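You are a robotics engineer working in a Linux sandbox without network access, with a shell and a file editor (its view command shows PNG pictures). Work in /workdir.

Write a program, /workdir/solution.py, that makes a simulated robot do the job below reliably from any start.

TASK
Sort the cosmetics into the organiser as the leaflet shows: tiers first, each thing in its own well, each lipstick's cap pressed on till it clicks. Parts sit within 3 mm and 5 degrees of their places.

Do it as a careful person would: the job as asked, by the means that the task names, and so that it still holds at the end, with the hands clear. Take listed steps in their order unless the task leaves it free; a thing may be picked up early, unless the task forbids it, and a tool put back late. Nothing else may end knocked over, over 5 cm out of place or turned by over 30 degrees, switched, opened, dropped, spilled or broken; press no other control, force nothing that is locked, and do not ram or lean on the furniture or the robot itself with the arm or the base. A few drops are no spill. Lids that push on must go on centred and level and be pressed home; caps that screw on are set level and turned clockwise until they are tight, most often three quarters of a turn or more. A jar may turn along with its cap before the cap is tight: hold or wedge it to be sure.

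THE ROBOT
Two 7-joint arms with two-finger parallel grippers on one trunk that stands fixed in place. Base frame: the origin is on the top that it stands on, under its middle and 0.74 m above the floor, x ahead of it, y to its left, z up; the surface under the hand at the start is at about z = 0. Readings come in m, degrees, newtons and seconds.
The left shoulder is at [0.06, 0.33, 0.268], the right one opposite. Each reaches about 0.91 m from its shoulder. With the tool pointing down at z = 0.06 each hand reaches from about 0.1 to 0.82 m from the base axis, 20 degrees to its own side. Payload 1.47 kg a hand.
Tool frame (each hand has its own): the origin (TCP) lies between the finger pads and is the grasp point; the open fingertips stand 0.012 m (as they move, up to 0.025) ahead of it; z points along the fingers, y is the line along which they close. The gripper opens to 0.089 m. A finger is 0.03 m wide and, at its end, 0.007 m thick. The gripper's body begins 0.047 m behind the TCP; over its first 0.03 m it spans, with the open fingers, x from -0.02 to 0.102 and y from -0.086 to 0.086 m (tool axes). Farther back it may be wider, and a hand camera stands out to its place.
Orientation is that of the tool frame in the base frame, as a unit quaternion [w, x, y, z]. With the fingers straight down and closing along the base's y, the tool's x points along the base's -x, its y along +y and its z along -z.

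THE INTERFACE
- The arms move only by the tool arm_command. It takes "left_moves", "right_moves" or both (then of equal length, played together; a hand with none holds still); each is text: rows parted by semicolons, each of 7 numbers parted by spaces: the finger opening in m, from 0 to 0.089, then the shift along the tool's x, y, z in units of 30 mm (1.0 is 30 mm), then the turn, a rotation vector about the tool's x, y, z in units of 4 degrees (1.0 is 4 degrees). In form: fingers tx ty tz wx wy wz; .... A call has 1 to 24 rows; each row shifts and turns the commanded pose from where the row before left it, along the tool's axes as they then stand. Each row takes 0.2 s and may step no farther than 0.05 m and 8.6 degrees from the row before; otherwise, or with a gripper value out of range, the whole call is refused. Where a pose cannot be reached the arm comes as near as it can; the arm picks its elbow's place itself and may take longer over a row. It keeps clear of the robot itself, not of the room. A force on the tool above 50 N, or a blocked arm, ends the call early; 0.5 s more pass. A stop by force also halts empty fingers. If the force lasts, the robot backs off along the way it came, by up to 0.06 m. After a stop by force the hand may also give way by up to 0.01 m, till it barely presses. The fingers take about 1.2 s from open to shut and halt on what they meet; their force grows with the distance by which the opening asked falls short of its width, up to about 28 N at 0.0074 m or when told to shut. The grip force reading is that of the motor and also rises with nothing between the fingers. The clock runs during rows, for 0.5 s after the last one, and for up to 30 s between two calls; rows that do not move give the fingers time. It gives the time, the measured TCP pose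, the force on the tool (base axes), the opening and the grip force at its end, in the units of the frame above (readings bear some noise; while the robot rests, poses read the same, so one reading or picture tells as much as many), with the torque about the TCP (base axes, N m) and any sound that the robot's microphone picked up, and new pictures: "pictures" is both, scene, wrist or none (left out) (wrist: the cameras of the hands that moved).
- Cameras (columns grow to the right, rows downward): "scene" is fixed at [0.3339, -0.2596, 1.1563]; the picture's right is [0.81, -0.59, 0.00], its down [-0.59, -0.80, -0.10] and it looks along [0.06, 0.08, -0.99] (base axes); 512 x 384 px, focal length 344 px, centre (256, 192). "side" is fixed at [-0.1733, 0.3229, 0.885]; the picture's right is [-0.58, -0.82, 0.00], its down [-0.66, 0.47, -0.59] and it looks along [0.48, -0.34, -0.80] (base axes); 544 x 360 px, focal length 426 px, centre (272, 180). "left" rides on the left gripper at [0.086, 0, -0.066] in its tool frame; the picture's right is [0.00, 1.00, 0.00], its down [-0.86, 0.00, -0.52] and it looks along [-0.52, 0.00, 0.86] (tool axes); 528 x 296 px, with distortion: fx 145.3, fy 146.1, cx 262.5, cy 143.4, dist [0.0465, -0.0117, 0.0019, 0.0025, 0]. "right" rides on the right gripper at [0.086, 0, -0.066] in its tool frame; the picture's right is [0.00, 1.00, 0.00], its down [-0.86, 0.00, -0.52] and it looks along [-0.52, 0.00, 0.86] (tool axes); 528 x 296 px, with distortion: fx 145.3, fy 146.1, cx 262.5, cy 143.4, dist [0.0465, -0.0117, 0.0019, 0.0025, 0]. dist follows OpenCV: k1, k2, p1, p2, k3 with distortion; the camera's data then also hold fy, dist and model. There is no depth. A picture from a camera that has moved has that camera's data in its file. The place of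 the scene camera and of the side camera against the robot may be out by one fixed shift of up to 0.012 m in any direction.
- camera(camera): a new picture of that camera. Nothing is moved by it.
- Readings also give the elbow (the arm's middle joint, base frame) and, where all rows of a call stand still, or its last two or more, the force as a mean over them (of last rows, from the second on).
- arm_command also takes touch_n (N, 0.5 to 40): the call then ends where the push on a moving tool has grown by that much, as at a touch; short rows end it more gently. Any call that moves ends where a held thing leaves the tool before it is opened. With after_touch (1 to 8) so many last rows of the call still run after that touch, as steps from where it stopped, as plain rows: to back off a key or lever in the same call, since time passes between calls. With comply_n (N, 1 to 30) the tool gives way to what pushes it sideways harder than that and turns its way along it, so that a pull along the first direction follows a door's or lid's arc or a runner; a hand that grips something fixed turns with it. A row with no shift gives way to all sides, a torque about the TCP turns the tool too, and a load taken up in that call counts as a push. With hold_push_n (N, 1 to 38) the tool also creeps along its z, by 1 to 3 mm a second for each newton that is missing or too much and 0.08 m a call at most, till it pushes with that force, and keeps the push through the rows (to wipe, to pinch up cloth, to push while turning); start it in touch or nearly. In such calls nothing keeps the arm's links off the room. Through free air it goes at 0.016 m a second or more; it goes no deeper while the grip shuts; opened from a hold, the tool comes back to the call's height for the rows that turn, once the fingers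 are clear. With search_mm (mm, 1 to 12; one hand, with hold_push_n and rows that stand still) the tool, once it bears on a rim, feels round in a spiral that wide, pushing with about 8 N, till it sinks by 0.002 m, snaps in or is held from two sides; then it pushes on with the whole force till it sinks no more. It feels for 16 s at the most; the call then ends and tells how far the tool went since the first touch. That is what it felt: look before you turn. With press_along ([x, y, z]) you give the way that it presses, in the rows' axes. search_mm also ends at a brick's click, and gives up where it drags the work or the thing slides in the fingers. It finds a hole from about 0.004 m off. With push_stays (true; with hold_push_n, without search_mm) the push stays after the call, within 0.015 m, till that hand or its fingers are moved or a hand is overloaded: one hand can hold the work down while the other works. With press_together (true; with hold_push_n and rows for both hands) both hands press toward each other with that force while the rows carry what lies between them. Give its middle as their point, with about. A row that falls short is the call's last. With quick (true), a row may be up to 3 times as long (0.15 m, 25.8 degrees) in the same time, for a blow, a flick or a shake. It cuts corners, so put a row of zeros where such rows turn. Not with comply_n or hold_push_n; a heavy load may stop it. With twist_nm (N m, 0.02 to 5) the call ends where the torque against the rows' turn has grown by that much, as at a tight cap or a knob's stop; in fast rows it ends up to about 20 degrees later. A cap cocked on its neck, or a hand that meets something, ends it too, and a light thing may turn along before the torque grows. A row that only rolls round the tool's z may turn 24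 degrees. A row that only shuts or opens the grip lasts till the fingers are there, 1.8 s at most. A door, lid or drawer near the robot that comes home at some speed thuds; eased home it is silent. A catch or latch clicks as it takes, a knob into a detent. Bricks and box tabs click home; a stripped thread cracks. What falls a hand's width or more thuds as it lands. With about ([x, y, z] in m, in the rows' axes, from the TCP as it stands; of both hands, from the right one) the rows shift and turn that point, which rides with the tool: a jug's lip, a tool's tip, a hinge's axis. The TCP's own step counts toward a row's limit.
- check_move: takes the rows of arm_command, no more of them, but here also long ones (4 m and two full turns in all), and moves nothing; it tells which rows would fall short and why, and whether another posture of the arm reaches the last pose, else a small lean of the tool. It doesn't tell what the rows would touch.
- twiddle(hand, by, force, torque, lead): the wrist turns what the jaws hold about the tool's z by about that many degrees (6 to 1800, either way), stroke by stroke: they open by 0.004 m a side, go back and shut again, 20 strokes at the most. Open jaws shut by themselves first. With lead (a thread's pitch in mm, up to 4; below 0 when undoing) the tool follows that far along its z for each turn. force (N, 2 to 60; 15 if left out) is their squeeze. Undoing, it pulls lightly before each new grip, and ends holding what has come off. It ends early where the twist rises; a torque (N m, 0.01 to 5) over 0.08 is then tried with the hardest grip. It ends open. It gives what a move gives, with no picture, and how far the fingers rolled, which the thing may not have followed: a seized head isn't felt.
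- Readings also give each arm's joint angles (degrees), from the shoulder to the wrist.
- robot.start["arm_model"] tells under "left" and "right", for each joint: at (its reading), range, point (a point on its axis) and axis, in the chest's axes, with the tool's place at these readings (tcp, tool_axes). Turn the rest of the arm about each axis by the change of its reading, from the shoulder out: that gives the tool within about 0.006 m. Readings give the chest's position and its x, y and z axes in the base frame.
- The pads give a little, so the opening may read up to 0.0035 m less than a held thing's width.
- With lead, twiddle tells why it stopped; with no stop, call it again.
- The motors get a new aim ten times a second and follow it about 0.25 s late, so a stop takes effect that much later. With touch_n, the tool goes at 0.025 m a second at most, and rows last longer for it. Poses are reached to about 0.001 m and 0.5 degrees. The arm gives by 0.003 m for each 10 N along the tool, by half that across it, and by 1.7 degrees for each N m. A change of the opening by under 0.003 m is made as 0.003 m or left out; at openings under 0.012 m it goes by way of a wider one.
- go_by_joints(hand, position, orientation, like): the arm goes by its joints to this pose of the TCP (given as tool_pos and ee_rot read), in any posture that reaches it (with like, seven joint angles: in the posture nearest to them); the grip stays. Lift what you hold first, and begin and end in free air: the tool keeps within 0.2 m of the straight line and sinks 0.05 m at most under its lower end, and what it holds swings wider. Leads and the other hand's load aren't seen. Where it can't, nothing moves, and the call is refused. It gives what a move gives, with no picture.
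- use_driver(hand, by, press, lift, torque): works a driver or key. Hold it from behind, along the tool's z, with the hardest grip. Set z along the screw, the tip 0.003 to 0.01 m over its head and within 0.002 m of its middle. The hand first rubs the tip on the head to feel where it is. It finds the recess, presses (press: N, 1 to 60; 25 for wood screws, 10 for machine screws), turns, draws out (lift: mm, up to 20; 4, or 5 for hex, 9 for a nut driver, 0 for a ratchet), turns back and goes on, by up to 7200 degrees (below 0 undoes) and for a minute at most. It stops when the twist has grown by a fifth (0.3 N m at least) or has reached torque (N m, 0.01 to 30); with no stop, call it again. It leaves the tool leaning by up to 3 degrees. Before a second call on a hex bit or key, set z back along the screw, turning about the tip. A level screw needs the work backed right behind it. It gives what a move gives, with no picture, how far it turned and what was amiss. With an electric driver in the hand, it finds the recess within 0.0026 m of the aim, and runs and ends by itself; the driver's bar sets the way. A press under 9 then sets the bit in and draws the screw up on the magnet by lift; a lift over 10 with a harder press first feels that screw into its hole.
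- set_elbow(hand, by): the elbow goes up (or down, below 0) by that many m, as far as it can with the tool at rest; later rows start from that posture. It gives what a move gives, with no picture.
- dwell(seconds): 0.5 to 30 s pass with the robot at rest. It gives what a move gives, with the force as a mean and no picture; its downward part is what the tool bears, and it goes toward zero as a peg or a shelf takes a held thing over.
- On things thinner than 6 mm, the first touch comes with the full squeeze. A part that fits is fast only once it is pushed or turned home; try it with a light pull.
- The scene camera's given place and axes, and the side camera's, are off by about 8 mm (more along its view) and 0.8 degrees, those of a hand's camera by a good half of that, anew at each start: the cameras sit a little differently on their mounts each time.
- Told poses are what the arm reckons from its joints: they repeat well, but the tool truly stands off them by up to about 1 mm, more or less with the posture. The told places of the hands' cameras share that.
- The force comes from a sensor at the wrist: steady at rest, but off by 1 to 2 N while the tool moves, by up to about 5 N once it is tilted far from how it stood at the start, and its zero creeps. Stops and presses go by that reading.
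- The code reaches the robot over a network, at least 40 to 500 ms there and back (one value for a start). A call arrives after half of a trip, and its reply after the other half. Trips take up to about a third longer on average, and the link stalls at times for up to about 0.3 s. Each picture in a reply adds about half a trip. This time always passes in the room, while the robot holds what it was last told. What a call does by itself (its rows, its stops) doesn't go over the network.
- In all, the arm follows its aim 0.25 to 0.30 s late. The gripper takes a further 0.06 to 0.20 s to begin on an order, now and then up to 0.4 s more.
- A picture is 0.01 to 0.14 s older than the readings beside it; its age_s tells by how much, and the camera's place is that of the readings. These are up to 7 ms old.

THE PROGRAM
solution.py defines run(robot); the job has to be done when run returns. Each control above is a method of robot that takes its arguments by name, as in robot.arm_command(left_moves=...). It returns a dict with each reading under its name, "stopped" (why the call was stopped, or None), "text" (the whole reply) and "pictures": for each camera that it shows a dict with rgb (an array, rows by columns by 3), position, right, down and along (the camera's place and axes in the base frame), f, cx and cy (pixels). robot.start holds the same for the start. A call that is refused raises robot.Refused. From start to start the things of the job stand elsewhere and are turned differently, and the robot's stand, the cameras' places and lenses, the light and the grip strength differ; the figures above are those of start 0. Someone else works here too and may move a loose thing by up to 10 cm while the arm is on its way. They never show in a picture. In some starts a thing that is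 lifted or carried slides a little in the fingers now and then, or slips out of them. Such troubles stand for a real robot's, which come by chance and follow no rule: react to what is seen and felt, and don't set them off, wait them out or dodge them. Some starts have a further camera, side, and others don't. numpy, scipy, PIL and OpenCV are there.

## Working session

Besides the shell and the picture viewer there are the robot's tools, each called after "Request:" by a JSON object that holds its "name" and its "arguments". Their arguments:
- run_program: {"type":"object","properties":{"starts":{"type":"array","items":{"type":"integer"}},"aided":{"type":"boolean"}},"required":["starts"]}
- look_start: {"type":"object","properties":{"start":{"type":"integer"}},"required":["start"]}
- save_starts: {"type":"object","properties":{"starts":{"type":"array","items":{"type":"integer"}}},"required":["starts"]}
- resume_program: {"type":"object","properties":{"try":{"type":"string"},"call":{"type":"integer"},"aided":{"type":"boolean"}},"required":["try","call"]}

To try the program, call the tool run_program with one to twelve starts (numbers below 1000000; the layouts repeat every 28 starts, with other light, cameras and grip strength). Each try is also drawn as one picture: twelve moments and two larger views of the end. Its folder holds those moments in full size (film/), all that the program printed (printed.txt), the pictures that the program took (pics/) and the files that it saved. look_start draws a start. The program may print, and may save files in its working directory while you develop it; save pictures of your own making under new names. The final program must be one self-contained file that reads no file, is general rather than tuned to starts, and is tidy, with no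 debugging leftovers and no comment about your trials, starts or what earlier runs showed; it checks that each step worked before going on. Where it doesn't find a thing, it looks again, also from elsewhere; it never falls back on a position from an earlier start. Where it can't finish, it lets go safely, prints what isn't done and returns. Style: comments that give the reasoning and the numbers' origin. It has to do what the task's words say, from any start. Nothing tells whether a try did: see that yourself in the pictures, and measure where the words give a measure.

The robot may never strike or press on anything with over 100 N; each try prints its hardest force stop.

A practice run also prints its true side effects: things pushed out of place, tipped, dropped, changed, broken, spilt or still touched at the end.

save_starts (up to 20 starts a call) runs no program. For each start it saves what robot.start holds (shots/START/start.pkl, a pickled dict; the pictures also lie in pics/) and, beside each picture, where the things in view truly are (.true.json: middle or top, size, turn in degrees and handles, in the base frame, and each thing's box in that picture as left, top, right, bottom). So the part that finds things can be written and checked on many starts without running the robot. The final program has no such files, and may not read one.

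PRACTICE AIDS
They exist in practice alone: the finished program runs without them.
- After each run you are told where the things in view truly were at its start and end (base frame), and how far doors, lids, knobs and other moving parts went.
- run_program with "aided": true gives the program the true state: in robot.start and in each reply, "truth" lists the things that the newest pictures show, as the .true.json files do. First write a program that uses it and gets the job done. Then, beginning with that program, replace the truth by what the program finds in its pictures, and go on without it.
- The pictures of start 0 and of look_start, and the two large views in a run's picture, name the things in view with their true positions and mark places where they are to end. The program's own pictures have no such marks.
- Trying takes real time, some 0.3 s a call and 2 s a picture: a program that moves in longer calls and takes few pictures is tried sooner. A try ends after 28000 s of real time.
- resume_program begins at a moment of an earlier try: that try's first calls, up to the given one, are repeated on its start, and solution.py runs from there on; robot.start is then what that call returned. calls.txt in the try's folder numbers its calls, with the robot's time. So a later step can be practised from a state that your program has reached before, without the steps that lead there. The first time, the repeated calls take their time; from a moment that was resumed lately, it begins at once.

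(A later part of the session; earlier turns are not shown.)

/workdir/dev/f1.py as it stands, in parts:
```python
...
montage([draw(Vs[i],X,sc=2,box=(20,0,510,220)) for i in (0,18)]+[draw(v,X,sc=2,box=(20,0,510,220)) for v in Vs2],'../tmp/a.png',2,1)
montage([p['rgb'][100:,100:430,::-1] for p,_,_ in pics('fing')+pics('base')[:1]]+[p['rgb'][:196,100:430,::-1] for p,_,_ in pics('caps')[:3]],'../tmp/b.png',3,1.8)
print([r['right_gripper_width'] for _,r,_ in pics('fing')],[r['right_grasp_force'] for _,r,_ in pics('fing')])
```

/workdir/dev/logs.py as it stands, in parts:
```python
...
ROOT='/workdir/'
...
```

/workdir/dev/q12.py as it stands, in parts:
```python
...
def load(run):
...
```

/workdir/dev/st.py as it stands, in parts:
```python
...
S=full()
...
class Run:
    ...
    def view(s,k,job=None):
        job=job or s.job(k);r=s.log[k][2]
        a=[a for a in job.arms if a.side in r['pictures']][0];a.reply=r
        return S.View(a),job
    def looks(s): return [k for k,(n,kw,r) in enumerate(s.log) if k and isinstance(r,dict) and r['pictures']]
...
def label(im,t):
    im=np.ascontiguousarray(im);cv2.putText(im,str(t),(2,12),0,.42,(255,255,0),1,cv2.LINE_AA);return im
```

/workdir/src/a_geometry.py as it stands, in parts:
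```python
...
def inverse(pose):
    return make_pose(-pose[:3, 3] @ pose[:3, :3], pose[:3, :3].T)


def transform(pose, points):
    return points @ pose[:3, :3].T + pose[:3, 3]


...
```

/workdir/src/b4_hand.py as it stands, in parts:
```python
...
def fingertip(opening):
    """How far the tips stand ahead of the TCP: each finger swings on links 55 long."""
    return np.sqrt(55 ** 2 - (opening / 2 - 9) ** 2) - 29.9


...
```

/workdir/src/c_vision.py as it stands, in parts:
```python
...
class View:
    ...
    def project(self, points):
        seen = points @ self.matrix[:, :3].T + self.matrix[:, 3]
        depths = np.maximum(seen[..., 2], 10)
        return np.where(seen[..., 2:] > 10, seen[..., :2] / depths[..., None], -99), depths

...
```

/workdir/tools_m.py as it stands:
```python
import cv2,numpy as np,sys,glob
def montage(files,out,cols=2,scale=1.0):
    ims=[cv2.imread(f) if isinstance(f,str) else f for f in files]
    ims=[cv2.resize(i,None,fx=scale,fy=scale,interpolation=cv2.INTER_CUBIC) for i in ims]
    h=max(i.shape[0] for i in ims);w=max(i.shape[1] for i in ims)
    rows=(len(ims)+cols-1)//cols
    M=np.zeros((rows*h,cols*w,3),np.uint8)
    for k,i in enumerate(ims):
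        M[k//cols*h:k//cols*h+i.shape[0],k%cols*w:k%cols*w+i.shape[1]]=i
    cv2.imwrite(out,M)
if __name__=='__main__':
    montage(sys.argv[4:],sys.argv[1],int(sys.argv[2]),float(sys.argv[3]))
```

```bash
cd /workdir; cat src/g_job.py
```

```text
# ---------------------------------------------------------------------------------------------
# The job
# ---------------------------------------------------------------------------------------------

SEEN = 0.45       # a merit under this means that a thing isn't where it is looked for
MOST_STEPS, MOST_TROUBLES = 20, 5      # with any one body


class Job:

    def __init__(self, robot):
        self.arms = [Arm(robot, side) for side in ("right", "left")]
        self.scene = Scene([arm.shoulder for arm in self.arms])
        self.planner = Planner(self.scene, self.arms)
        self.ends_known, self.clicked = set(), set()     # caps: which end is open; pressed home

    # Getting about

    def balls(self, arm):
        if arm.held:
            return loaded_balls(arm.held, arm.grip, arm.width())
        return hand_balls(arm.opening)

    def rise(self, arm):
        arm.move(self.planner.raised(arm.pose(), self.balls(arm), arm.held), EASY)

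    def travel(self, arm, goal):
        """Up and across to where the hand is high over the goal; the other arm makes way first."""
        planner, balls = self.planner, self.balls(arm)
        if arm is not planner.working:
            self.park(planner.working)
            planner.working = arm
        planner.tried += [(arm, goal)] * 3       # this stays on the list if the arm doesn't get there
        ends = [planner.raised(pose, balls, arm.held) for pose in (arm.pose(), goal)]
        enough = min(planner.room(ends, balls, (arm.held,)), 12) - 2
        ways = []
        for extra in (0, 40, 80, 120):
            start, end = (shift(z=extra) @ pose for pose in ends)
            joints = arm.posture(end)
            if joints is not None:
                path = arm.arc(start, end, joints, CARRY if arm.held else FAST)
                ways.append((planner.room(path, balls, (arm.held,)), start, path, joints))
                if ways[-1][0] > enough:
                    break
        if not ways:
            raise Trouble("the %s arm doesn't reach that far" % arm.side)
        room, start, path, joints = max(ways, key=lambda way: way[0])
        if gap(arm.pose(), start)[0] > 2:
            arm.move(start, EASY)
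        stopped = arm.follow(path)
        distance, angle = gap(arm.pose(), path[-1])
        note('travel', arm.side, path[-1][:3, 3], tool_yaw(path[-1]), 'room', room, len(ways), 'gap', distance, angle, 'dq', abs(arm.joints() - joints).max(), stopped or '')  # DEV
        if stopped and "force" in stopped:
            raise Trouble("the %s arm met something on its way" % arm.side)
        if distance > 8 or angle > 2 or abs(arm.joints() - joints).max() > 80 or not arm.reaches(goal):
            # The elbow has strayed. A move by the joints may sag by 50, so it is made that high.
            note('BY JOINTS', arm.joints(), joints)  # DEV
            high = shift(z=55) @ path[-1]
            arm.lift(55)
            arm.by_joints(path[-1] if arm.posture(high) is None else high, joints)
            if not arm.reaches(goal):
                raise Trouble("the %s arm can't come down there" % arm.side)
        del planner.tried[-3:]
        if gap(arm.pose(), ends[1])[0] > 3:
            arm.move(ends[1], EASY)

    def come_down(self, arm, tool):
        """From over the pose to it, gently. Tells whether the way was free."""
        arm.move(self.planner.raised(tool, self.balls(arm), arm.held), EASY)
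        return not arm.feel(tool) or gap(arm.pose(), tool)[0] < 4.5

    def park(self, arm):
        self.travel(arm, tool_pose((130, 700 * arm.outward, 300), -100 * arm.outward))

    # Looking

    def look_from(self, arm, tool):
        arm.fingers(WIDEST)
        self.travel(arm, tool)
        if gap(arm.pose(), tool)[0] > 5:
            arm.feel(tool)
        return arm.look()

    def sweep(self):
        """Pictures of the whole table, in two rows, and closer ones of its middle."""
        views = []
        for arm in sorted(self.arms, key=lambda arm: arm is not self.planner.working):
            out = arm.outward
            ys = (450, 250, 50) if out > 0 else (-650, -450, -250, -50)
            places = ([(440, y, 230, -90 * out) for y in ys] + [(260, y, 230, 90 * out) for y in ys[::-1]]
                      + [(300, 100 * out, 160, -120 * out), (330, 150 * out, 160, -30 * out),
                         (400, 120 * out, 160, 60 * out)])
            for *position, yaw in places:
                try:
                    views.append(self.look_from(arm, tool_pose(position, yaw)))
                except Trouble as trouble:
                    print("one view is left out:", trouble)
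        return views

    def calibrate(self, views, bodies):
        for _ in range(2):
            self.scene.refine(views, bodies, calibrate=True)
            for view in views:
                view.refresh()
        [note('mount', arm.side, (inverse(CAMERA) @ arm.mount)[:3, 3], rotation_vector(inverse(CAMERA) @ arm.mount)) for arm in self.arms]  # DEV

    def survey(self):
        """Calibrates both cameras and finds everything, the big things first."""
        scene = self.scene
        self.park(self.arms[0])
        self.planner.working = self.arms[1]
        views = self.sweep()
        for arm in self.arms:
            own = [view for view in views if view.arm is arm]
            arm.mount, arm.doubt = rough_mount(own), 3
            for view in own:
                view.refresh()
            arm.tint = white_balance(own)
            for view in own:
                view.refresh()
        scene.find_fixed(views)
        if scene.base.pose is None or scene.leaflet.pose is None:
            views += self.sweep()
            scene.find_fixed(views)
        if scene.base.pose is None:
            raise Trouble("the organiser's base isn't to be seen")
        self.calibrate(views, [scene.base] + scene.trays)
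        cells = grid_points(*scene.REACHED, 5.0)
        scene.find_tiers(views, grid_points(*scene.REACHED, 14.0))
        scene.find_round(views, scene.cosmetics, cells[scene.floor(cells) > 0], 0.7, [standing])
        self.calibrate(views, [scene.base] + scene.trays + scene.parts)
        scene.find_tiers(views, grid_points(*scene.REACHED, 14.0))
        scene.find_round(views, scene.cosmetics, cells[scene.floor(cells) > 0], 0.6, [standing])
        scene.find_round(views, scene.caps, cells, 0.9, [lying])
        self.calibrate(views, [scene.base] + scene.trays + scene.parts)
        scene.face_labels()
        scene.note_clutter(views)

    def take_stock(self, views, middle, radius):
        """Checks the loose things within a circle, and seeks there for those that are missing."""
        scene = self.scene
        for body in scene.parts:
            if (body.pose is not None and not body.done
                    and np.linalg.norm((body.centre() - middle)[:2]) < radius):
                merit, pose = scene.judge(views, body, body.pose, 5)
                note('stock', body.name, merit)  # DEV
                if merit < 0.65:
                    self.forget(body)
                else:
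                    body.pose = pose
                    scene.refine(views, [body])
        missing = [body for body in scene.parts if body.pose is None]
        for body in missing:
            if body.holder is scene.base or body.holder.done:
                merit, pose = scene.judge(views, body, body.home(), 2)
                note('at home?', body.name, merit)  # DEV
                if merit > 0.75:
                    body.pose, body.done = pose, True
        coarse, fine = (cells[np.linalg.norm((cells - middle)[:, :2], axis=1) < radius]
                        for cells in (grid_points(*scene.REACHED, step) for step in (14.0, 5.0)))
        scene.find_tiers(views, coarse)
        scene.find_round(views, scene.cosmetics + scene.caps, fine, 0.85, [standing, lying, upside_down])
        found = [body for body in missing if body.pose is not None]
        if found:
            scene.refine(views, found)

    def search(self, body):
        """Looks from all sides at where the body was, and if that fails at the whole table."""
        middle = body.last_place
        if middle is not None:
            middle = middle * [1, 1, 0]
            vantages = (self.planner.vantage(middle, bearing, 58, (290, 350))
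                        for bearing in range(0, 360, 72))
            self.take_stock([self.look_from(*vantage) for vantage in vantages if vantage], middle, 180)
        if body.pose is None:
            self.take_stock(self.sweep(), np.zeros(3), np.inf)
        if body.pose is None:
            body.last_place = None
            raise Trouble("the %s isn't to be seen" % body.name)

    def confirm(self, view, body, span, held=None):
        """Corrects the pose of a body at rest from a new picture, if that shows enough of it.

        What the hand holds is fitted along with it, so that the camera's own error drops out.
        """
        scene = self.scene
        seen, freedoms = sightings([view], body, body.pose, scene.known()), {}
        before = body.pose  # DEV
        merit = stayed = 0  # DEV
        if seen and len(seen[0].points) >= (15 if body.shape.round else 70):
            stayed = likeness(seen, body.pose[None]).sum()
            merit, pose = scene.judge([view], body, body.pose, span)
            if merit < (SEEN if body.shape.round else SEEN + 0.35):
                note('confirm', body.name, stayed, merit)  # DEV
                raise Lost("the %s isn't where it was" % body.name, body)
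            if body.doubt > 1.5 or merit > stayed + 0.3:
                body.pose, body.doubt = pose, 3.0
                seen = sightings([view], body, body.pose, scene.known())
            freedoms[body] = on_table(body, body.pose, body.doubt)
            body.doubt = min(body.doubt, 1.0)
        if held:
            freedoms[held] = self.pads(view.arm), np.array([0.7, 0.1, 0.4, 0.1, 0.4, 0.1])
            grip = view.arm.grip  # DEV
        seen = [seen for body in freedoms for seen in sightings([view], body, body.pose, scene.known())]
        if seen:
            adjust(seen, freedoms)
        if held:
            view.arm.grip = inverse(view.arm.pose()) @ held.pose
            note(' held', held.name, likeness([s for s in seen if s.body is held], held.pose[None]).sum(), (view.arm.grip - grip)[:3, 3], gap(grip, view.arm.grip)[1])  # DEV
        note('confirm', body.name, stayed, merit, (body.pose - before)[:2, 3], gap(before, body.pose)[1])  # DEV

    @staticmethod
    def pads(arm):
        return arm.pose() @ shift(z=fingertip(arm.width()) - 10)

    def check_neighbours(self, view, point, ignored):
        """Whatever has been moved near here may be in the hand's way now."""
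        scene = self.scene
        for body in scene.parts:
            if (body.pose is not None and not body.done and body is not ignored
                    and np.linalg.norm((body.centre() - point)[:2]) < 130 + body.shape.half[0]):
                seen = sightings([view], body, body.pose, scene.known())
                if seen and seen[0].pixel_counts.sum() > 120:
                    merit = scene.judge([view], body, body.pose, 3)[0]
                    note(' nb', body.name, merit, seen[0].pixel_counts.sum())  # DEV
                    if merit < 0.15:
                        raise Lost("the %s isn't where it was" % body.name, body)

    def find_mouth(self, body):
        """Looks low at both ends of a lying cap; the open one is mostly the darker."""
        shades = []
        for z, outward in ((0, -1), (body.shape.height, 1)):
            vantage = self.planner.vantage(transform(body.pose, np.array([0, 0, z])), heading(
                outward * body.pose[:3, 2]), 38, (150, 190, 240, 300), body)
            if vantage is None:
                shades.append(-0.9)      # halfway between an open and a closed end
                continue
            view = self.look_from(*vantage)
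            self.confirm(view, body, 5)
            up = body.pose[2, :3]
            end = body.shape.ring(2.5, z, 12)[0] + 2.5 * up
            side = 10.5 * up + np.outer(np.linspace(8, 34, 12), [0, 0, 1])
            shades.append(view.light(transform(body.pose, end)) - view.light(transform(body.pose, side)))
        note('MOUTH', body.name, *shades)  # DEV
        if shades[0] > shades[1]:
            body.pose = reversed_pose(body, body.pose)

    def check_way_up(self, view, body):
        """Settles which end of a standing cap is up: its top is lit as the table is, its bore not."""
        foot = shift(*body.centre()[:2], body.centre()[2] - body.shape.height / 2)
        top, table = (view.light(transform(foot, body.shape.ring(radius, z, 24)[0]))
                      for radius, z in ((3, body.shape.height), (34, 0)))
        paint, wood = (np.log(np.add(PAINTS[name][:3], BLACK_LEVEL)).mean()
                       for name in (body.shape.paints[-1], "wood"))
        note('WAY UP', body.name, top - table - paint + wood)  # DEV
        body.pose = foot @ (upside_down if top - table < paint - wood - 0.6 else standing)(body.shape)

    # Handling

    def pick(self, arm, body, hold):
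        planned, planner = body.pose, self.planner
        planner.tried.append((arm, planned @ hold.tool))
        arm.fingers(planner.opening(planned @ hold.tool, body, hold))
        self.travel(arm, planned @ hold.tool)
        view = arm.look()
        self.confirm(view, body, 7)
        self.check_neighbours(view, body.centre(), body)
        if np.linalg.norm(body.centre() - body.centre(planned)) > 5:
            raise Trouble("the %s has shifted" % body.name)
        if not self.come_down(arm, body.pose @ hold.tool):
            raise Lost("the hand met something over the %s" % body.name, body)
        self.confirm(arm.look(), body, 3)
        arm.align(body.pose @ hold.tool)
        opening = arm.opening
        arm.fingers(0)
        note('width', body.name, arm.width(), hold.width, opening)  # DEV
        if not -7 < arm.width() - hold.width < 4:
            arm.fingers(opening)
            raise Lost("the fingers didn't close on the %s" % body.name, body)
        # The pads have centred and squared it; what it is out by along them stays.
        off = inverse(arm.pose()) @ body.pose @ hold.tool
        arm.grip = shift(off[0, 3], 0, off[2, 3]) @ turn(y=rotation_vector(off)[1]) @ inverse(hold.tool)
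        arm.held, arm.held_width = body, arm.width()
        planner.tried.pop()
        self.check_grip(arm, arm.look())

    def check_grip(self, arm, view):
        """A thing may slide along the pads or swing between them; the picture tells how far."""
        body, pads = arm.held, self.pads(arm)
        before = body.pose  # DEV
        seen = sightings([view], body, body.pose, self.scene.known())
        slid = settle(seen, body.pose, (pads, np.array([0, 0, 12, 0, 12, 0])))
        merits = likeness(seen, np.array([body.pose, slid])).sum(0)
        note('inhand', merits, *[np.r_[(d := inverse(pads) @ p @ inverse(before) @ pads)[:3, 3], rotation_vector(d)][[2, 4]] for p in (slid,)])  # DEV
        if merits[1] > merits[0] + 0.45:
            body.pose = slid
            arm.grip = inverse(arm.pose()) @ body.pose

    def release(self, arm, hold, under=None):
        body, arm.held = arm.held, None
        arm.fingers(self.planner.opening(arm.pose(), body, hold, under))
        self.rise(arm)

    def set_down(self, arm, hold, goal):
        """Onto the table, by touch."""
        body = arm.held
        self.travel(arm, goal @ inverse(arm.grip))
        self.check_grip(arm, arm.look())
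        tool = goal @ inverse(arm.grip)
        if not self.come_down(arm, shift(z=8) @ tool) and (body.pose - goal)[2, 3] > 15:
            self.scene.clutter = np.r_[self.scene.clutter, [goal[:3, 3]]]
            raise Trouble("something is in the way of the %s" % body.name)
        arm.feel(shift(z=-8) @ tool, CREEP)
        note('down', body.name, (body.pose - goal)[:3, 3])  # DEV
        body.pose, body.doubt = goal, 3.0
        self.release(arm, hold)

    def insert(self, arm, hold, goal):
        """Into its holder: lined up by sight just over the rim, then lowered by touch."""
        body, holder = arm.held, arm.held.holder
        seat = inverse(holder.pose) @ goal
        depth = holder.shape.height - seat[2, 3]

        def tool(height):
            return shift(z=height) @ holder.pose @ seat @ inverse(arm.grip)

        def left_to_go():
            return (arm.pose() - tool(0))[2, 3]

        def look(span):
            view = arm.look()
            self.check_grip(arm, view)
            self.confirm(view, holder, span, body)

        self.planner.tried.append((arm, tool(0)))
        self.travel(arm, tool(0))
        look(4)
        if not self.come_down(arm, tool(depth + 8)):
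            raise Trouble("something is in the way of the %s" % body.name)
        for _ in range(2):
            look(2)
            arm.align(tool(depth + 4))
            arm.feel(tool(-5), CREEP)
            note('insert', body.name, (body.pose - holder.pose @ seat)[:3, 3])  # DEV
            if left_to_go() > depth / 3:      # it may only have grazed the rim
                arm.stay(8, hold_push_n=8)
                note('PUSH', (body.pose - holder.pose @ seat)[:3, 3])  # DEV
                if left_to_go() < depth - 4:
                    arm.stay(20, hold_push_n=8)
                else:
                    arm.stay(6, hold_push_n=8, search_mm=5)
                note('SEARCH', (body.pose - holder.pose @ seat)[:3, 3], str(arm.reply['stopped'])[30:60])  # DEV
            if left_to_go() < depth / 3:
                body.pose, body.doubt = holder.pose @ seat, 0.7
                self.release(arm, hold, holder)
                self.planner.tried.pop()
                return
            arm.lift(depth + 10 - left_to_go())
        raise Trouble("the %s doesn't go into its place" % body.name)

    def press_home(self, body):
        """The shut fingertips press on the cap's top, harder each time, till it clicks."""
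        top = body.shape.height
        holds = [Hold(body, tool_pose((0, 0, top), yaw, lean), abs(lean) / 3)
                 for lean in (0, -10, 10) for yaw in range(0, 360, 15)]
        plan = self.planner.choose(body, holds, [(body.pose, 0)], under=body.holder, in_hand=True)[0]
        if plan is None:
            raise Trouble("the fingers can't get at the %s" % body.name)
        arm, hold, _ = plan
        arm.fingers(30)
        self.travel(arm, body.pose @ hold.tool)
        self.confirm(arm.look(), body, 3)
        tool = body.pose @ hold.tool @ shift(z=fingertip(hold.width) - fingertip(0))
        arm.fingers(0)
        arm.clicks = 0
        self.come_down(arm, shift(z=10) @ tool)
        arm.feel(shift(z=-4) @ tool, CREEP)
        for force in (14, 22, 30, 37):
            if not arm.clicks:
                arm.stay(6, hold_push_n=force)
                note('press', force, (arm.pose() - tool)[:3, 3])  # DEV
        self.rise(arm)
        if not arm.clicks:
            raise Trouble("the %s hasn't clicked" % body.name)
        self.clicked.add(body)

    def clear_hand(self):
        """After any trouble: the hand comes up, and what it holds goes down on a free spot."""
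        arm = self.planner.working
        self.rise(arm)
        if arm.held:
            body = arm.held
            hold = Hold(body, inverse(arm.grip) @ shift(z=fingertip(arm.width())))
            rests = [np.eye(4), lying(body.shape) @ unrolled(lying(body.shape)) @ inverse(unrolled(body.pose))]
            plan = self.planner.aside(body, [hold], rests[not body.upright()], arms=[arm], in_hand=True)[0]
            if plan:
                self.set_down(arm, hold, plan[2])
            else:
                arm.feel(shift(z=-200) @ arm.pose())
                self.release(arm, hold)
                raise Lost("the %s was put down where it was" % body.name, body)

    def shift_over(self, body, plan):
        if plan is None:
            raise Trouble("the fingers can't get at the %s" % body.name)
        arm, hold, goal = plan
        note('PLAN over', body.name, arm.side, goal[:3, 3], goal[2, 2])  # DEV
        self.pick(arm, body, hold)
        self.set_down(arm, hold, goal)
        if body in self.scene.caps and body.upright():
            self.look_at_top(body)
        else:
            self.confirm(arm.look(), body, 5)

    def look_at_top(self, body):
        vantage = self.planner.vantage(body.centre(), self.planner.camera_bearing(), 66, (220, 280), body)
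        if vantage is None:
            raise Trouble("the top of the %s can't be seen" % body.name)
        view = self.look_from(*vantage)
        ways = [body.pose, body.pose @ upside_down(body.shape)]
        body.pose = max((self.scene.judge([view], body, pose, 5) for pose in ways), key=lambda way: way[0])[1]
        self.confirm(view, body, 2)
        self.check_way_up(view, body)
        self.ends_known.add(body)

    def put_home(self, body):
        plan, cost = self.planner.homeward(body)
        if plan is None:        # no one arm and hold suit both places, so it goes by way of a third
            self.shift_over(body, self.planner.relay(body)[0])
            return
        arm, hold, goal = plan
        note('PLAN home', body.name, arm.side, cost, hold.tool[:3, 3], hold.tool[2, 2], tool_yaw(inverse(body.home()) @ goal @ hold.tool), heading((inverse(body.home()) @ goal)[:3, 0]))  # DEV
        self.pick(arm, body, hold)
        self.insert(arm, hold, goal)
        view = arm.look()
        self.confirm(view, body.holder, 2)
        self.confirm(view, body, 6)
        note('HOME', body.name, (body.pose - body.home())[:3, 3])  # DEV
        if np.linalg.norm((body.pose - body.home())[:3, 3]) > 3:
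            raise Lost("the %s doesn't sit in its place" % body.name, body)
        body.done = True

    def next_step(self, body):
        if body.done:
            self.press_home(body)
        elif body in self.scene.caps and body not in self.ends_known:
            if abs(body.pose[2, 2]) > 0.9:
                self.look_at_top(body)
            else:
                self.find_mouth(body)
                self.ends_known.add(body)
        elif body.upright():
            self.put_home(body)
        else:
            self.shift_over(body, self.planner.righting(body)[0])

    def ready(self, body):
        return body.upright() and (body.done or body in self.ends_known)

    def finished(self, body):
        return body.done and (body in self.clicked or body not in self.scene.caps)

    def work_on(self, body, enough):
        """Takes one step after another with the body, whichever its state calls for."""
        troubles = 0
        for _ in range(MOST_STEPS):
            try:
                self.clear_hand()
                for other in self.scene.parts:
                    if other.pose is None and (other is body or other.last_place is not None):
                        self.search(other)
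                if enough(body) or troubles > MOST_TROUBLES:
                    return
                self.next_step(body)
            except Trouble as trouble:
                print(trouble)
                note('TROUBLE', trouble)  # DEV
                troubles += 1
                if isinstance(trouble, Lost) and trouble.body in self.scene.parts:
                    self.forget(trouble.body)
                if troubles > MOST_TROUBLES and not self.planner.working.held:
                    return

    def forget(self, body):
        body.last_place, body.pose, body.done = body.centre(), None, False
        self.ends_known.discard(body)

    def sort(self):
        scene = self.scene
        self.survey()
        for body in scene.parts:
            if body is scene.cosmetics[0]:
                # The caps lie behind the organiser, where its tall back row would be in the way.
                for loose in scene.caps:
                    self.work_on(loose, self.ready)
            if body.holder is scene.base or body.holder.done:
                self.work_on(body, self.finished)

    def finish(self):
        for step in (self.clear_hand, lambda: self.park(self.planner.working)):
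            try:
                step()
            except Trouble as trouble:
                print(trouble)


def run(robot):
    job = Job(robot)
    try:
        job.sort()
    except Trouble as trouble:
        print(trouble)
    job.finish()
    undone = [body.name for body in job.scene.parts if not job.finished(body)]
    print("not done: " + ", ".join(undone) if undone else "all is in its place")
```

```bash
cd /workdir; cat build.py dev/rec.py tmp/ed.py; ls dev runs; ls runs/017_start0 | head -30; cat dev/cl.py dev/sh.py dev/q12.py
```

```text
import glob,sys
src='\n\n'.join(open(f).read().strip('\n')+'\n' for f in sorted(glob.glob('/workdir/src/*.py')))
if 'final' in sys.argv:
    src=''.join(l for l in src.splitlines(True) if not l.rstrip().endswith('# DEV'))
else:
    src+=open('/workdir/dev/rec.py').read()
compile(src,'solution.py','exec')
open('/workdir/solution.py','w').write(src)
print(len(src.splitlines()),'lines')


_NOTES = []
_REC = [None]
_JOB = []
_STATES = {}
_init = Job.__init__


def _new_init(self, robot):
    _init(self, robot); _JOB[:] = [self]


Job.__init__ = _new_init


def note(*items):
    def text(x):
        if isinstance(x, (np.ndarray, list, tuple)):
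            return '[' + ' '.join(text(float(v)) for v in np.ravel(x)) + ']'
        if isinstance(x, (float, np.floating)):
            return ('%.2f' % x if abs(x) < 3 else '%.1f' % x if abs(x) < 100 else '%.0f' % x).replace('0.', '.', int(abs(x) < 0.995))
        return str(x)
    line = '%d ' % (len(_REC[0]._log) - 1 if _REC[0] else 0) + ' '.join(map(text, items))
    _NOTES.append(line)
    if _REC[0] and _JOB:
        j = _JOB[0]
        _STATES[len(_REC[0]._log) - 1] = dict(
            pose={b.name: b.pose for b in j.scene.known()}, done=[b.name for b in j.scene.parts if b.done],
            arms={a.side: (a.mount, a.tint, a.held and a.held.name, a.grip) for a in j.arms})
    if _REC[0] is None or _REC[0]._echo:
        print(line)


class _Recorder:
    def __init__(self, robot, echo=False):
        self._r = robot; self.start = robot.start; self.Refused = robot.Refused; self._echo = echo
        self._log = [('start', {}, self._strip(robot.start))]
    def _strip(self, r):
        r = dict(r); r['pictures'] = {k: {a: (b if a != 'rgb' else int(b.astype('int64').sum())) for a, b in p.items()} for k, p in r.get('pictures', {}).items()}
        return r
    def __getattr__(self, name):
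        def call(**kw):
            try:
                r = getattr(self._r, name)(**kw)
            except self.Refused as e:
                self._log.append((name, kw, str(e))); raise
            self._log.append((name, kw, self._strip(r)))
            if r.get('heard'): note('heard', r['heard'])
            if len(self._log) % 40 == 0: self._save()
            return r
        return call
    def _save(self):
        import pickle
        pickle.dump(_STATES, open('states.pkl', 'wb'))
        if self._echo: return
        pickle.dump(self._log, open('log.pkl', 'wb'))
        open('notes.txt', 'w').write('\n'.join(_NOTES) + '\n')


_run = run


def run(robot, echo=False):
    rec = _REC[0] = _Recorder(robot, echo)
    try:
        _run(rec)
    finally:
        rec._save()
def edit(path, *pairs):
    p='/workdir/src/'+path;s=open(p).read()
    for a,b in zip(pairs[::2],pairs[1::2]):
        assert s.count(a)==1,(path,s.count(a),a[:70])
        s=s.replace(a,b)
    open(p,'w').write(s)
def between(path,start,end,new):
    p='/workdir/src/'+path;s=open(p).read()
    assert s.count(start)==1,(path,start)
    i=s.index(start);j=s.index(end,i+1) if end else len(s)
    open(p,'w').write(s[:i]+new+s[j:])
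dev:
P1.pkl
ba.py
cal1.pkl
cal2.pkl
cal3.pkl
cal_l.pkl
cal_r.pkl
cl.py
close.py
cols.pkl
ef.py
f1.py
f2.py
geo.py
gt.py
head0.py
head1.py
head2.py
ik.py
l4.py
l8.py
logs.py
mv.py
p1.py
p2.py
q1.py
q10.py
q11.py
q12.py
q13.py
q14.py
q15.py
q16.py
q17.py
q18.py
q2.py
q3.py
q4.py
q5.py
q6.py
q7.py
q8.py
q9.py
rec.py
replay.py
sh.py
st.py
sv.py
t1.py
t10.py
t11.py
t12.py
t13.py
t14.py
t15.py
t16.py
t2.py
t3.py
t4.py
t5.py
t6.py
t7.py
t8.py
t9.py
t_survey.py
vw.py

runs:
003_start0
004_start0
005_start0
006_start0
007_start0
008_start0
009_start0
010_start0
012_start0
013_start1
013_start11
013_start14
013_start2
013_start21
013_start23
013_start4
013_start5
013_start6
013_start8
014_start0
015_start0
016_start0
016_start1
017_start0
017_start1
017_start2
017_start5
calls.txt
film
film.png
log.pkl
notes.txt
pics
printed.txt
solution.py
states.pkl
from logs import *
log=pickle.load(open(ROOT+'runs/%s/log.pkl'%sys.argv[1],'rb'))
S=module('a')
for k in eval(sys.argv[2]):
    n,kw,r=log[k]
    if isinstance(r,str): print(k,n,'REFUSED',r[:100]);continue
    if n=='check_move': print(k,n,r['text'][:150]);continue
    side='left' if 'left_moves' in kw or kw.get('hand')=='left' else 'right'
    w,x,y,z=r[side+'_ee_rot'];R=S.Rotation.from_quat([x,y,z,w]).as_matrix();P=S.make_pose(np.multiply(r[side+'_tool_pos'],1000),R)
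    print(k,side[0],'t%.0f'%r['clock'],'rows',kw.get(side+'_moves','').count(';')+1,{a:b for a,b in kw.items() if 'moves' not in a and a not in('position','orientation','like')},P[:3,3].round(1),'yaw %.0f lean %.0f'%(S.tool_yaw(P),np.degrees(np.arccos(-R[2,2]))),'F',np.round(r[side+'_ft_force'],1),'w %.1f'%(r[side+'_gripper_width']*1000),(r['stopped'] or '')[:int(sys.argv[3]) if len(sys.argv)>3 else 50])
from st import *
# sh.py size RUN:body:k,k.. ...
ims=[];size=int(sys.argv[1]);RR={}
for arg in sys.argv[2:]:
    run,name,ks=arg.split(':');R=RR.get(run) or RR.setdefault(run,Run(run))
    for k in map(int,ks.split(',')):
        k=max(j for j in R.looks() if j<=k)
        v,job=R.view(k);sc=job.scene;b=sc.by[name];j=k
        while b.pose is None: j-=1;b.pose=R.job(j).scene.by[name].pose
        ims.append(label(crop(v,b,sc.known(),size,r=max(25,1.6*b.shape.reach*145/v.project(b.centre()[None])[1][0])),'%s %d'%(run[9:],k)))
montage(ims,'../tmp/a.png',1300//size)
from st import *
from t3 import truth_bodies
def load(run):
    log=load_log(run);rb=Rb();rb.start=log[0][2];job=S.Job(rb);sc=job.scene;st=pickle.load(open('../tmp/sv_%s.pkl'%run,'rb'))
    sc.by={b.name:b for b in [sc.leaflet,sc.base]+sc.trays+sc.parts}
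    for n,b in sc.by.items(): b.pose=st['pose'].get(n)
    for a in job.arms: a.mount,a.tint=st['arms'][a.side];a.doubt=3
    V=[]
    for k,(n,kw,r) in enumerate(log):
        if k and isinstance(r,dict) and ({'left','right'}&set(r['pictures'])) and len(V)<20:
            a=[a for a in job.arms if a.side in r['pictures']][0];a.reply=r;V.append(S.View(a))
    return job,sc,V
if __name__=='__main__':
  ims=[]
  for run,n,P in (('016_start0','high tier',S.shift(425,-587,0)@S.turn(z=163)),('016_start1','red lipstick',S.shift(322,375,3))):
    job,sc,V=load(run);b=sc.by[n]
    for Q in (P,P@S.turn(z=180)):
        m,p=sc.judge(V,b,Q,5);print(n,m,p[:3,3],S.likeness(S.sightings(V,b,p,sc.known()),p[None]).ravel())
    print([(round(float(m),2),p[:2,3]) for m,p in sc.guesses(V,b,np.eye(4),S.grid_points(*sc.REACHED,5. if b.shape.round else 14.),4,14)])
    b.pose=P
    for x in S.sightings(V,b,b.pose,sc.known())[:6]: ims.append(crop(x.view,b,sc.known(),200,dots=b.shape.round==0))
  montage(ims,'../tmp/a.png',6)
```

```bash
cd /workdir; cat dev/st.py dev/logs.py dev/replay.py; for r in 0 1 2 5; do echo == $r; cat runs/017_start$r/printed.txt | cut -c1-110 | uniq -c | head -40; done
```

```text
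from logs import *
S=full()
class Rb: pass
class Run:
    def __init__(s,run):
        s.log=load_log(run);s.states=pickle.load(open(ROOT+'runs/%s/states.pkl'%run,'rb'));s.name=run
    def job(s,k):
        rb=Rb();rb.start=s.log[0][2];job=S.Job(rb);sc=job.scene
        st=s.states[min([j for j in s.states if j>=k] or [max(s.states)])]
        sc.by={b.name:b for b in [sc.leaflet,sc.base]+sc.trays+sc.parts}
        for n,b in sc.by.items(): b.pose=st['pose'].get(n);b.done=n in st['done']
        for a in job.arms:
            a.mount,a.tint,h,a.grip=st['arms'][a.side];a.doubt=3;a.held=sc.by.get(h);a.reply=s.log[k][2]
        return job
    def view(s,k,job=None):
        job=job or s.job(k);r=s.log[k][2]
        a=[a for a in job.arms if a.side in r['pictures']][0];a.reply=r
        return S.View(a),job
    def looks(s): return [k for k,(n,kw,r) in enumerate(s.log) if k and isinstance(r,dict) and r['pictures']]
def bright(v,gain=None):
    im=(v.rgb+8.)*v.arm.tint
    return np.clip(im*(gain or 1.25)-8,0,255).astype(np.uint8)[:,:,::-1]
def crop(v,b,others=(),size=150,dots=True,r=None,gain=None):
    c=v.project(b.centre()[None]);u=c[0][0];r=r or max(12,1.35*b.shape.reach*v.lens[0,0]/c[1][0]);sc=size/2/r
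    M=np.array([[sc,0,size/2-u[0]*sc],[0,sc,size/2-u[1]*sc]])
    im=cv2.warpAffine(bright(v,gain),M,(size,size),flags=cv2.INTER_CUBIC)
    if dots:
        s=S.Sighting(v,b,b.pose,others)
        for q in v.project(S.transform(b.pose,s.points))[0]@M[:,:2].T+M[:,2]: cv2.circle(im,(int(q[0]*16),int(q[1]*16)),14,(0,255,0),-1,cv2.LINE_AA,4)
    return im
def whole(v,bodies,others,sc=2,gain=None):
    im=cv2.resize(bright(v,gain),None,fx=sc,fy=sc,interpolation=cv2.INTER_CUBIC)
    for b in bodies:
        if b.pose is None: continue
        s=S.Sighting(v,b,b.pose,others)
        for u in (v.project(S.transform(b.pose,s.points))[0]+.5)*sc-.5:
            cv2.circle(im,(int(u[0]*16),int(u[1]*16)),12,(0,255,0),-1,cv2.LINE_AA,4)
    return im
def label(im,t):
    im=np.ascontiguousarray(im);cv2.putText(im,str(t),(2,12),0,.42,(255,255,0),1,cv2.LINE_AA);return im
import pickle,glob,cv2,numpy as np,json,os,sys,types
ROOT='/workdir/'
np.set_printoptions(suppress=True,precision=2,linewidth=200)
def load_log(run):
    """calls of a run with their pictures put back in"""
    log=pickle.load(open(ROOT+'runs/%s/log.pkl'%run,'rb'))
    ims={}
    for f in glob.glob(ROOT+'runs/%s/pics/*.png'%run):
        im=cv2.imread(f)[:,:,::-1].copy(); ims[int(im.astype('int64').sum())]=im
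    for name,kw,r in log:
        if isinstance(r,dict):
            for p in r['pictures'].values(): p['rgb']=ims.get(p['rgb'])
    return log
def truth(s):
    T={}
    for f in glob.glob(ROOT+'shots/%d/pics/*.true.json'%(s%28)):
        d=json.load(open(f))
        for t in (d if isinstance(d,list) else d.get('things',d)): T[(t['name'],tuple(t['centre']))]=t
    return list(T.values())
def module(parts='abcde'):
    m=types.ModuleType('S')
    for f in sorted(glob.glob(ROOT+'src/[%s]*_*.py'%parts)):
        exec(compile(open(f).read(),f,'exec'),m.__dict__)
    return m
sys.path.insert(0,ROOT)
from tools_m import montage
SURVEYS=['012_start0']+['013_start%d'%s for s in (1,2,4,5,6,8,11,14,21,23)]
def full():
    m=module('abcdefg');exec(compile(open(ROOT+'dev/rec.py').read(),'rec','exec'),m.__dict__);return m
from logs import *
class End(BaseException): pass
class Replay:
    class Refused(Exception): pass
    def __init__(s,log,upto): s.log,s.k,s.start,s.upto=log,0,log[0][2],upto
    def __getattr__(s,name):
        def call(**kw):
            s.k+=1
            if s.k>=min(len(s.log),s.upto): raise End
            n,k,r=s.log[s.k]
            if n!=name: print('diverged at',s.k,n,name);raise End
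            if isinstance(r,str): raise s.Refused(r)
            return r
        return call
if __name__=='__main__':
    S=full();run=sys.argv[1];os.chdir(ROOT+'runs/'+run)
    try: S.run(Replay(load_log(run),int(sys.argv[2])),True)
    except End: pass
== 0
      2 the middle tier doesn't go into its place
      1 the cologne doesn't go into its place
      1 the middle tier isn't where it was
      1 the left arm can't get there: it found no way there; nothing moved
      2 the left arm can't come down there
      1 the left arm can't get there: it found no way there; nothing moved
      2 the left arm can't come down there
      1 the left arm can't get there: it found no way there; nothing moved
      1 the right arm can't get there: it found no way there; nothing moved
      1 the right arm can't come down there
      1 the pink lipstick isn't where it was
      1 the pink lipstick isn't to be seen
      2 the pink cap isn't where it was
      1 the purple lipstick isn't where it was
      1 the purple lipstick isn't to be seen
      1 Traceback (most recent call last):
      1   File "<frozen runpy>", line 203, in _run_module_as_main
      1   File "<frozen runpy>", line 88, in _run_code
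      1   File "solution.py", line 1980, in run
      1     _run(rec)
      1     ~~~~^^^^^
      1   File "solution.py", line 1908, in run
      1     job.sort()
      1     ~~~~~~~~^^
      1   File "solution.py", line 1895, in sort
      1     self.work_on(body, self.finished)
      1     ~~~~~~~~~~~~^^^^^^^^^^^^^^^^^^^^^
      1   File "solution.py", line 1872, in work_on
      1     self.next_step(body)
      1     ~~~~~~~~~~~~~~^^^^^^
      1   File "solution.py", line 1851, in next_step
      1     self.put_home(body)
      1     ~~~~~~~~~~~~~^^^^^^
      1   File "solution.py", line 1825, in put_home
      1     plan, cost = self.planner.homeward(body)
      1                  ~~~~~~~~~~~~~~~~~~~~~^^^^^^
      1   File "solution.py", line 1317, in homeward
      1     goals = [(body.home() @ turn(z=yaw), 4.0 * (yaw > 0 and body not in self.scene.caps))
== 1
      2 the high tier doesn't go into its place
      1 the middle tier isn't where it was
      2 the right arm can't come down there
      1 the purple lipstick isn't where it was
      4 the purple lipstick isn't to be seen
      1 not done: purple lipstick, purple cap
== 2
      1 the hand met something over the low tier
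      1 the high tier doesn't go into its place
      6 the left arm can't get there: it found no way there; nothing moved
      3 the right arm can't get there: it found no way there; nothing moved
      1 the primer has slipped out of the fingers
      1 the left arm can't get there: it found no way there; nothing moved
      1 the left arm can't come down there
      3 the right arm can't get there: it found no way there; nothing moved
      1 the red lipstick has slipped out of the fingers
      3 the right arm can't get there: it found no way there; nothing moved
      1 the left arm can't come down there
      1 the purple lipstick isn't where it was
     17 the left arm met something on its way
      1 not done: purple lipstick, red cap, pink cap, purple cap
== 5
      1 the middle tier has slipped out of the fingers
      1 the high tier has slipped out of the fingers
      9 the left arm can't get there: it found no way there; nothing moved
      1 the pink cap has slipped out of the fingers
      1 the left arm can't come down there
      1 the purple lipstick isn't where it was
      5 the purple lipstick isn't to be seen
      2 the pink cap isn't where it was
      1 the pink cap has slipped out of the fingers
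      2 the left arm can't get there: it found no way there; nothing moved
      1 not done: purple lipstick, purple cap
```

View /workdir/runs/017_start0/film.png

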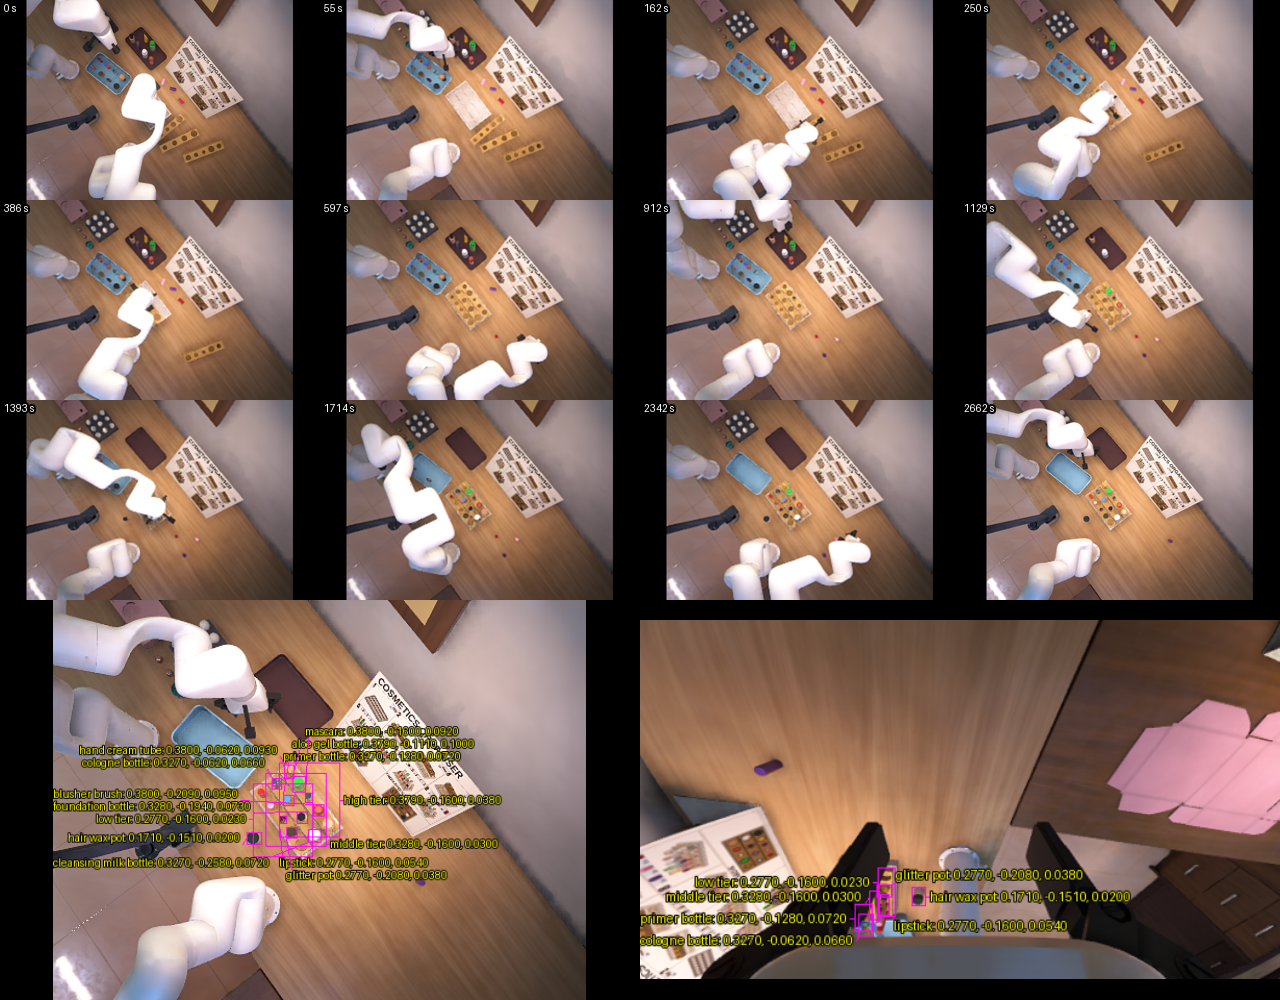

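```bash
cd /workdir/dev; cat > q19.py <<'E'
from st import *
R=Run('017_start1')
L=R.looks();side=lambda k:list(R.log[k][2]['pictures'])[0]
ws={k:R.log[k][2][side(k)+'_gripper_width']*1000 for k in L}
ims=[]
def knuckle(opening):
    y,z=opening/2,S.fingertip(opening)
    p=np.array([35,-91.]);j=np.array([y+26,z-61]);u=(j-p)/np.linalg.norm(j-p);n=np.array([u[1],-u[0]])
    return p,j,u,n
for target in (89,58,40,21):
    c=[k for k in L if abs(ws[k]-target)<3 and R.log[k][2][side(k)+'_tool_pos'][2]>0.12]
    k=c[len(c)//2]
    v,job=R.view(k);im=cv2.resize(np.clip((v.rgb[:,:,::-1]/255.)**0.55*300,0,255).astype(np.uint8),None,fx=2,fy=2,interpolation=cv2.INTER_CUBIC)
    p,j,u,n=knuckle(v.width)
    for a in range(0,70,10):
        for b in range(0,31,10):
            for s in (1,-1):
                q=p+a*u+b*n
                px=v.project(S.transform(v.tool,np.array([[16,s*q[0],q[1]]])))[0][0]*2
                cv2.circle(im,(int(px[0]),int(px[1])),3,(0,255,0) if b==0 else (0,255,255) if b==10 else (0,0,255) if b==20 else (255,0,0),-1)
    ims.append(label(im[280:],'%d w%.0f'%(k,v.width)))
montage(ims,'../tmp/a.png',1)
E
OMP_NUM_THREADS=1 python3 q19.py
```

```text
(no output)
```

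View /workdir/tmp/a.png

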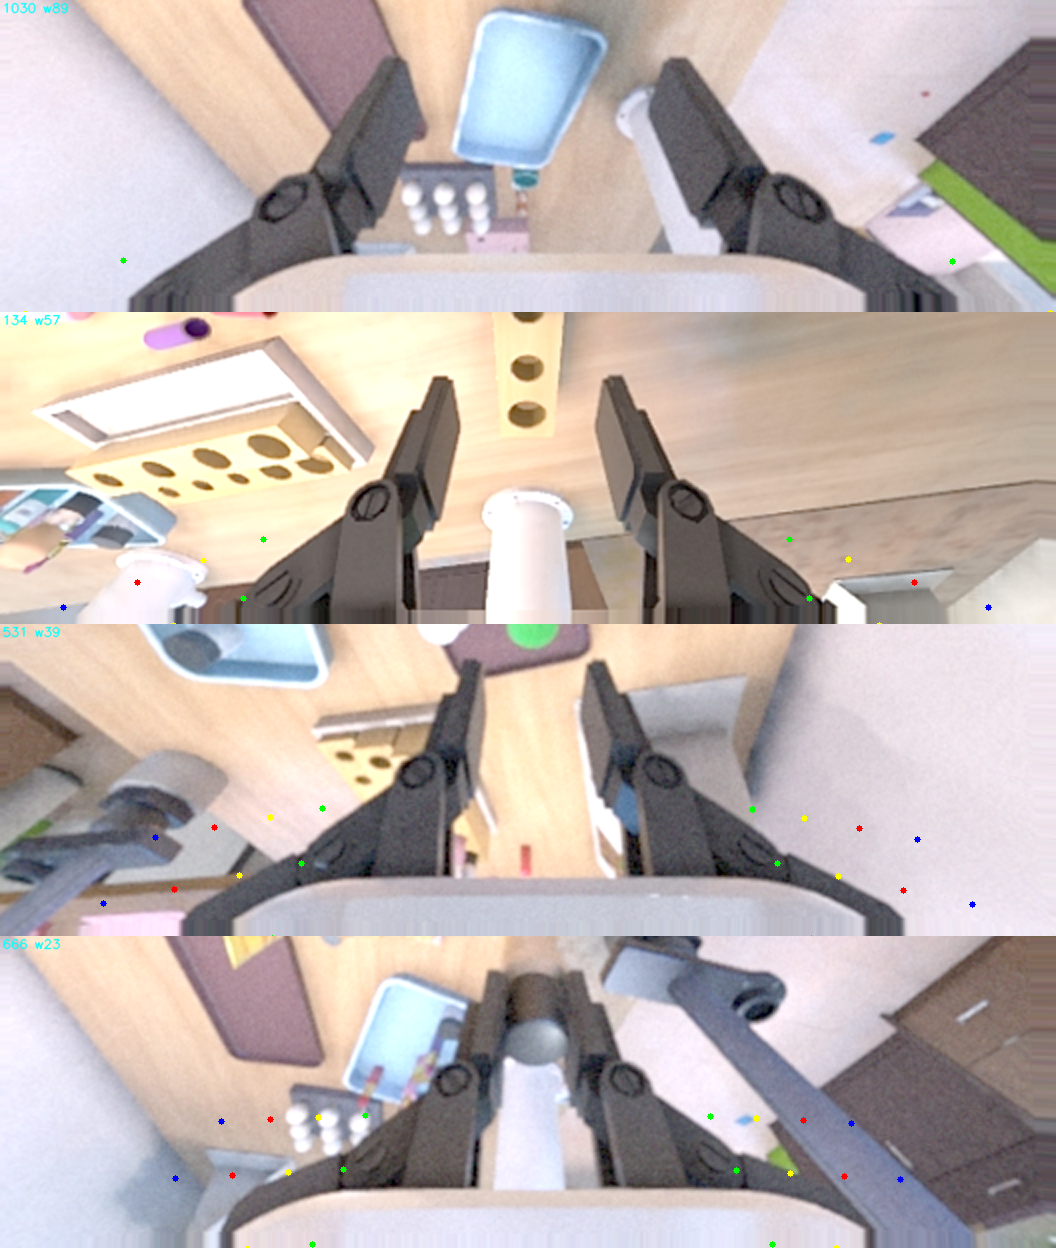

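```bash
cd /workdir/dev; cat >> q19.py <<'E'
for k,y0,pts in ((666,936,[(330,1158),(285,1172),(245,1195),(228,1220),(740,1158),(800,1175),(850,1198),(870,1225)]),(531,624,[(300,860),(250,878),(205,897),(183,925),(790,860),(880,897),(905,925)])):
    v,job=R.view(k);p,j,u,n=knuckle(v.width)
    T=S.inverse(v.tool)@v.camera
    for x0 in (6,10):
      o=[]
      for px,py in pts:
        d=T[:3,:3]@np.linalg.inv(v.lens)@[px/2,(py-y0+280)/2,1];q=T[:3,3]+d*(x0-T[0,3])/d[0];q=np.array([abs(q[1]),q[2]])-p
        o.append((round(q@u),round(q@n)))
      print(k,x0,o)
E
OMP_NUM_THREADS=1 python3 q19.py; cat ../shots/0/pics/000_scene.json | head -c 600
```

```text
666 6 [(56, 9), (54, 17), (50, 23), (47, 23), (57, 8), (54, 20), (50, 27), (46, 27)]
666 10 [(55, 7), (53, 15), (49, 20), (45, 20), (55, 6), (52, 16), (49, 23), (45, 23)]
531 6 [(55, 6), (54, 15), (52, 22), (48, 23), (56, 10), (53, 24), (49, 25)]
531 10 [(54, 4), (52, 12), (50, 19), (47, 20), (54, 7), (51, 20), (47, 22)]
{"position": [0.3339, -0.2596, 1.1563], "right": [0.8083, -0.5888, 0.0], "down": [-0.5856, -0.8038, -0.1047], "along": [0.0617, 0.0846, -0.9945], "f": 344.5, "cx": 256.0, "cy": 192.0, "age_s": 0.033}
```

```bash
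cd /workdir/dev; cat > q20.py <<'E'
from logs import *
ims=[]
for s in (0,2,3,5,7,9,10,12,13,15,16,17):
    f=ROOT+'shots/%d/pics/000_scene.png'%s
    im=cv2.imread(f);c=json.load(open(f[:-3]+'json'))
    P=np.array(c['position'])*1000;R=np.array([c['right'],c['down'],c['along']])
    # rectify on z=0
    xs,ys=np.meshgrid(np.arange(900,-200,-5.),np.arange(1050,-1100,-5.),indexing='ij')
    q=(np.stack([xs,ys,0*xs],-1)-P)@R.T
    u=(c['f']*q[...,0]/q[...,2]+c['cx']).astype(np.float32);v=(c['f']*q[...,1]/q[...,2]+c['cy']).astype(np.float32)
    o=cv2.remap(im,u,v,cv2.INTER_LINEAR)
    for x,y in ((205,870),(205,-870),(610,507)): cv2.circle(o,(int((1050-y)/5),int((900-x)/5)),4,(0,255,0),1)
    cv2.putText(o,str(s),(2,14),0,.5,(255,255,0),1);ims.append(o)
montage(ims,'../tmp/b.png',3)
E
python3 q20.py
```

```text
(no output)
```

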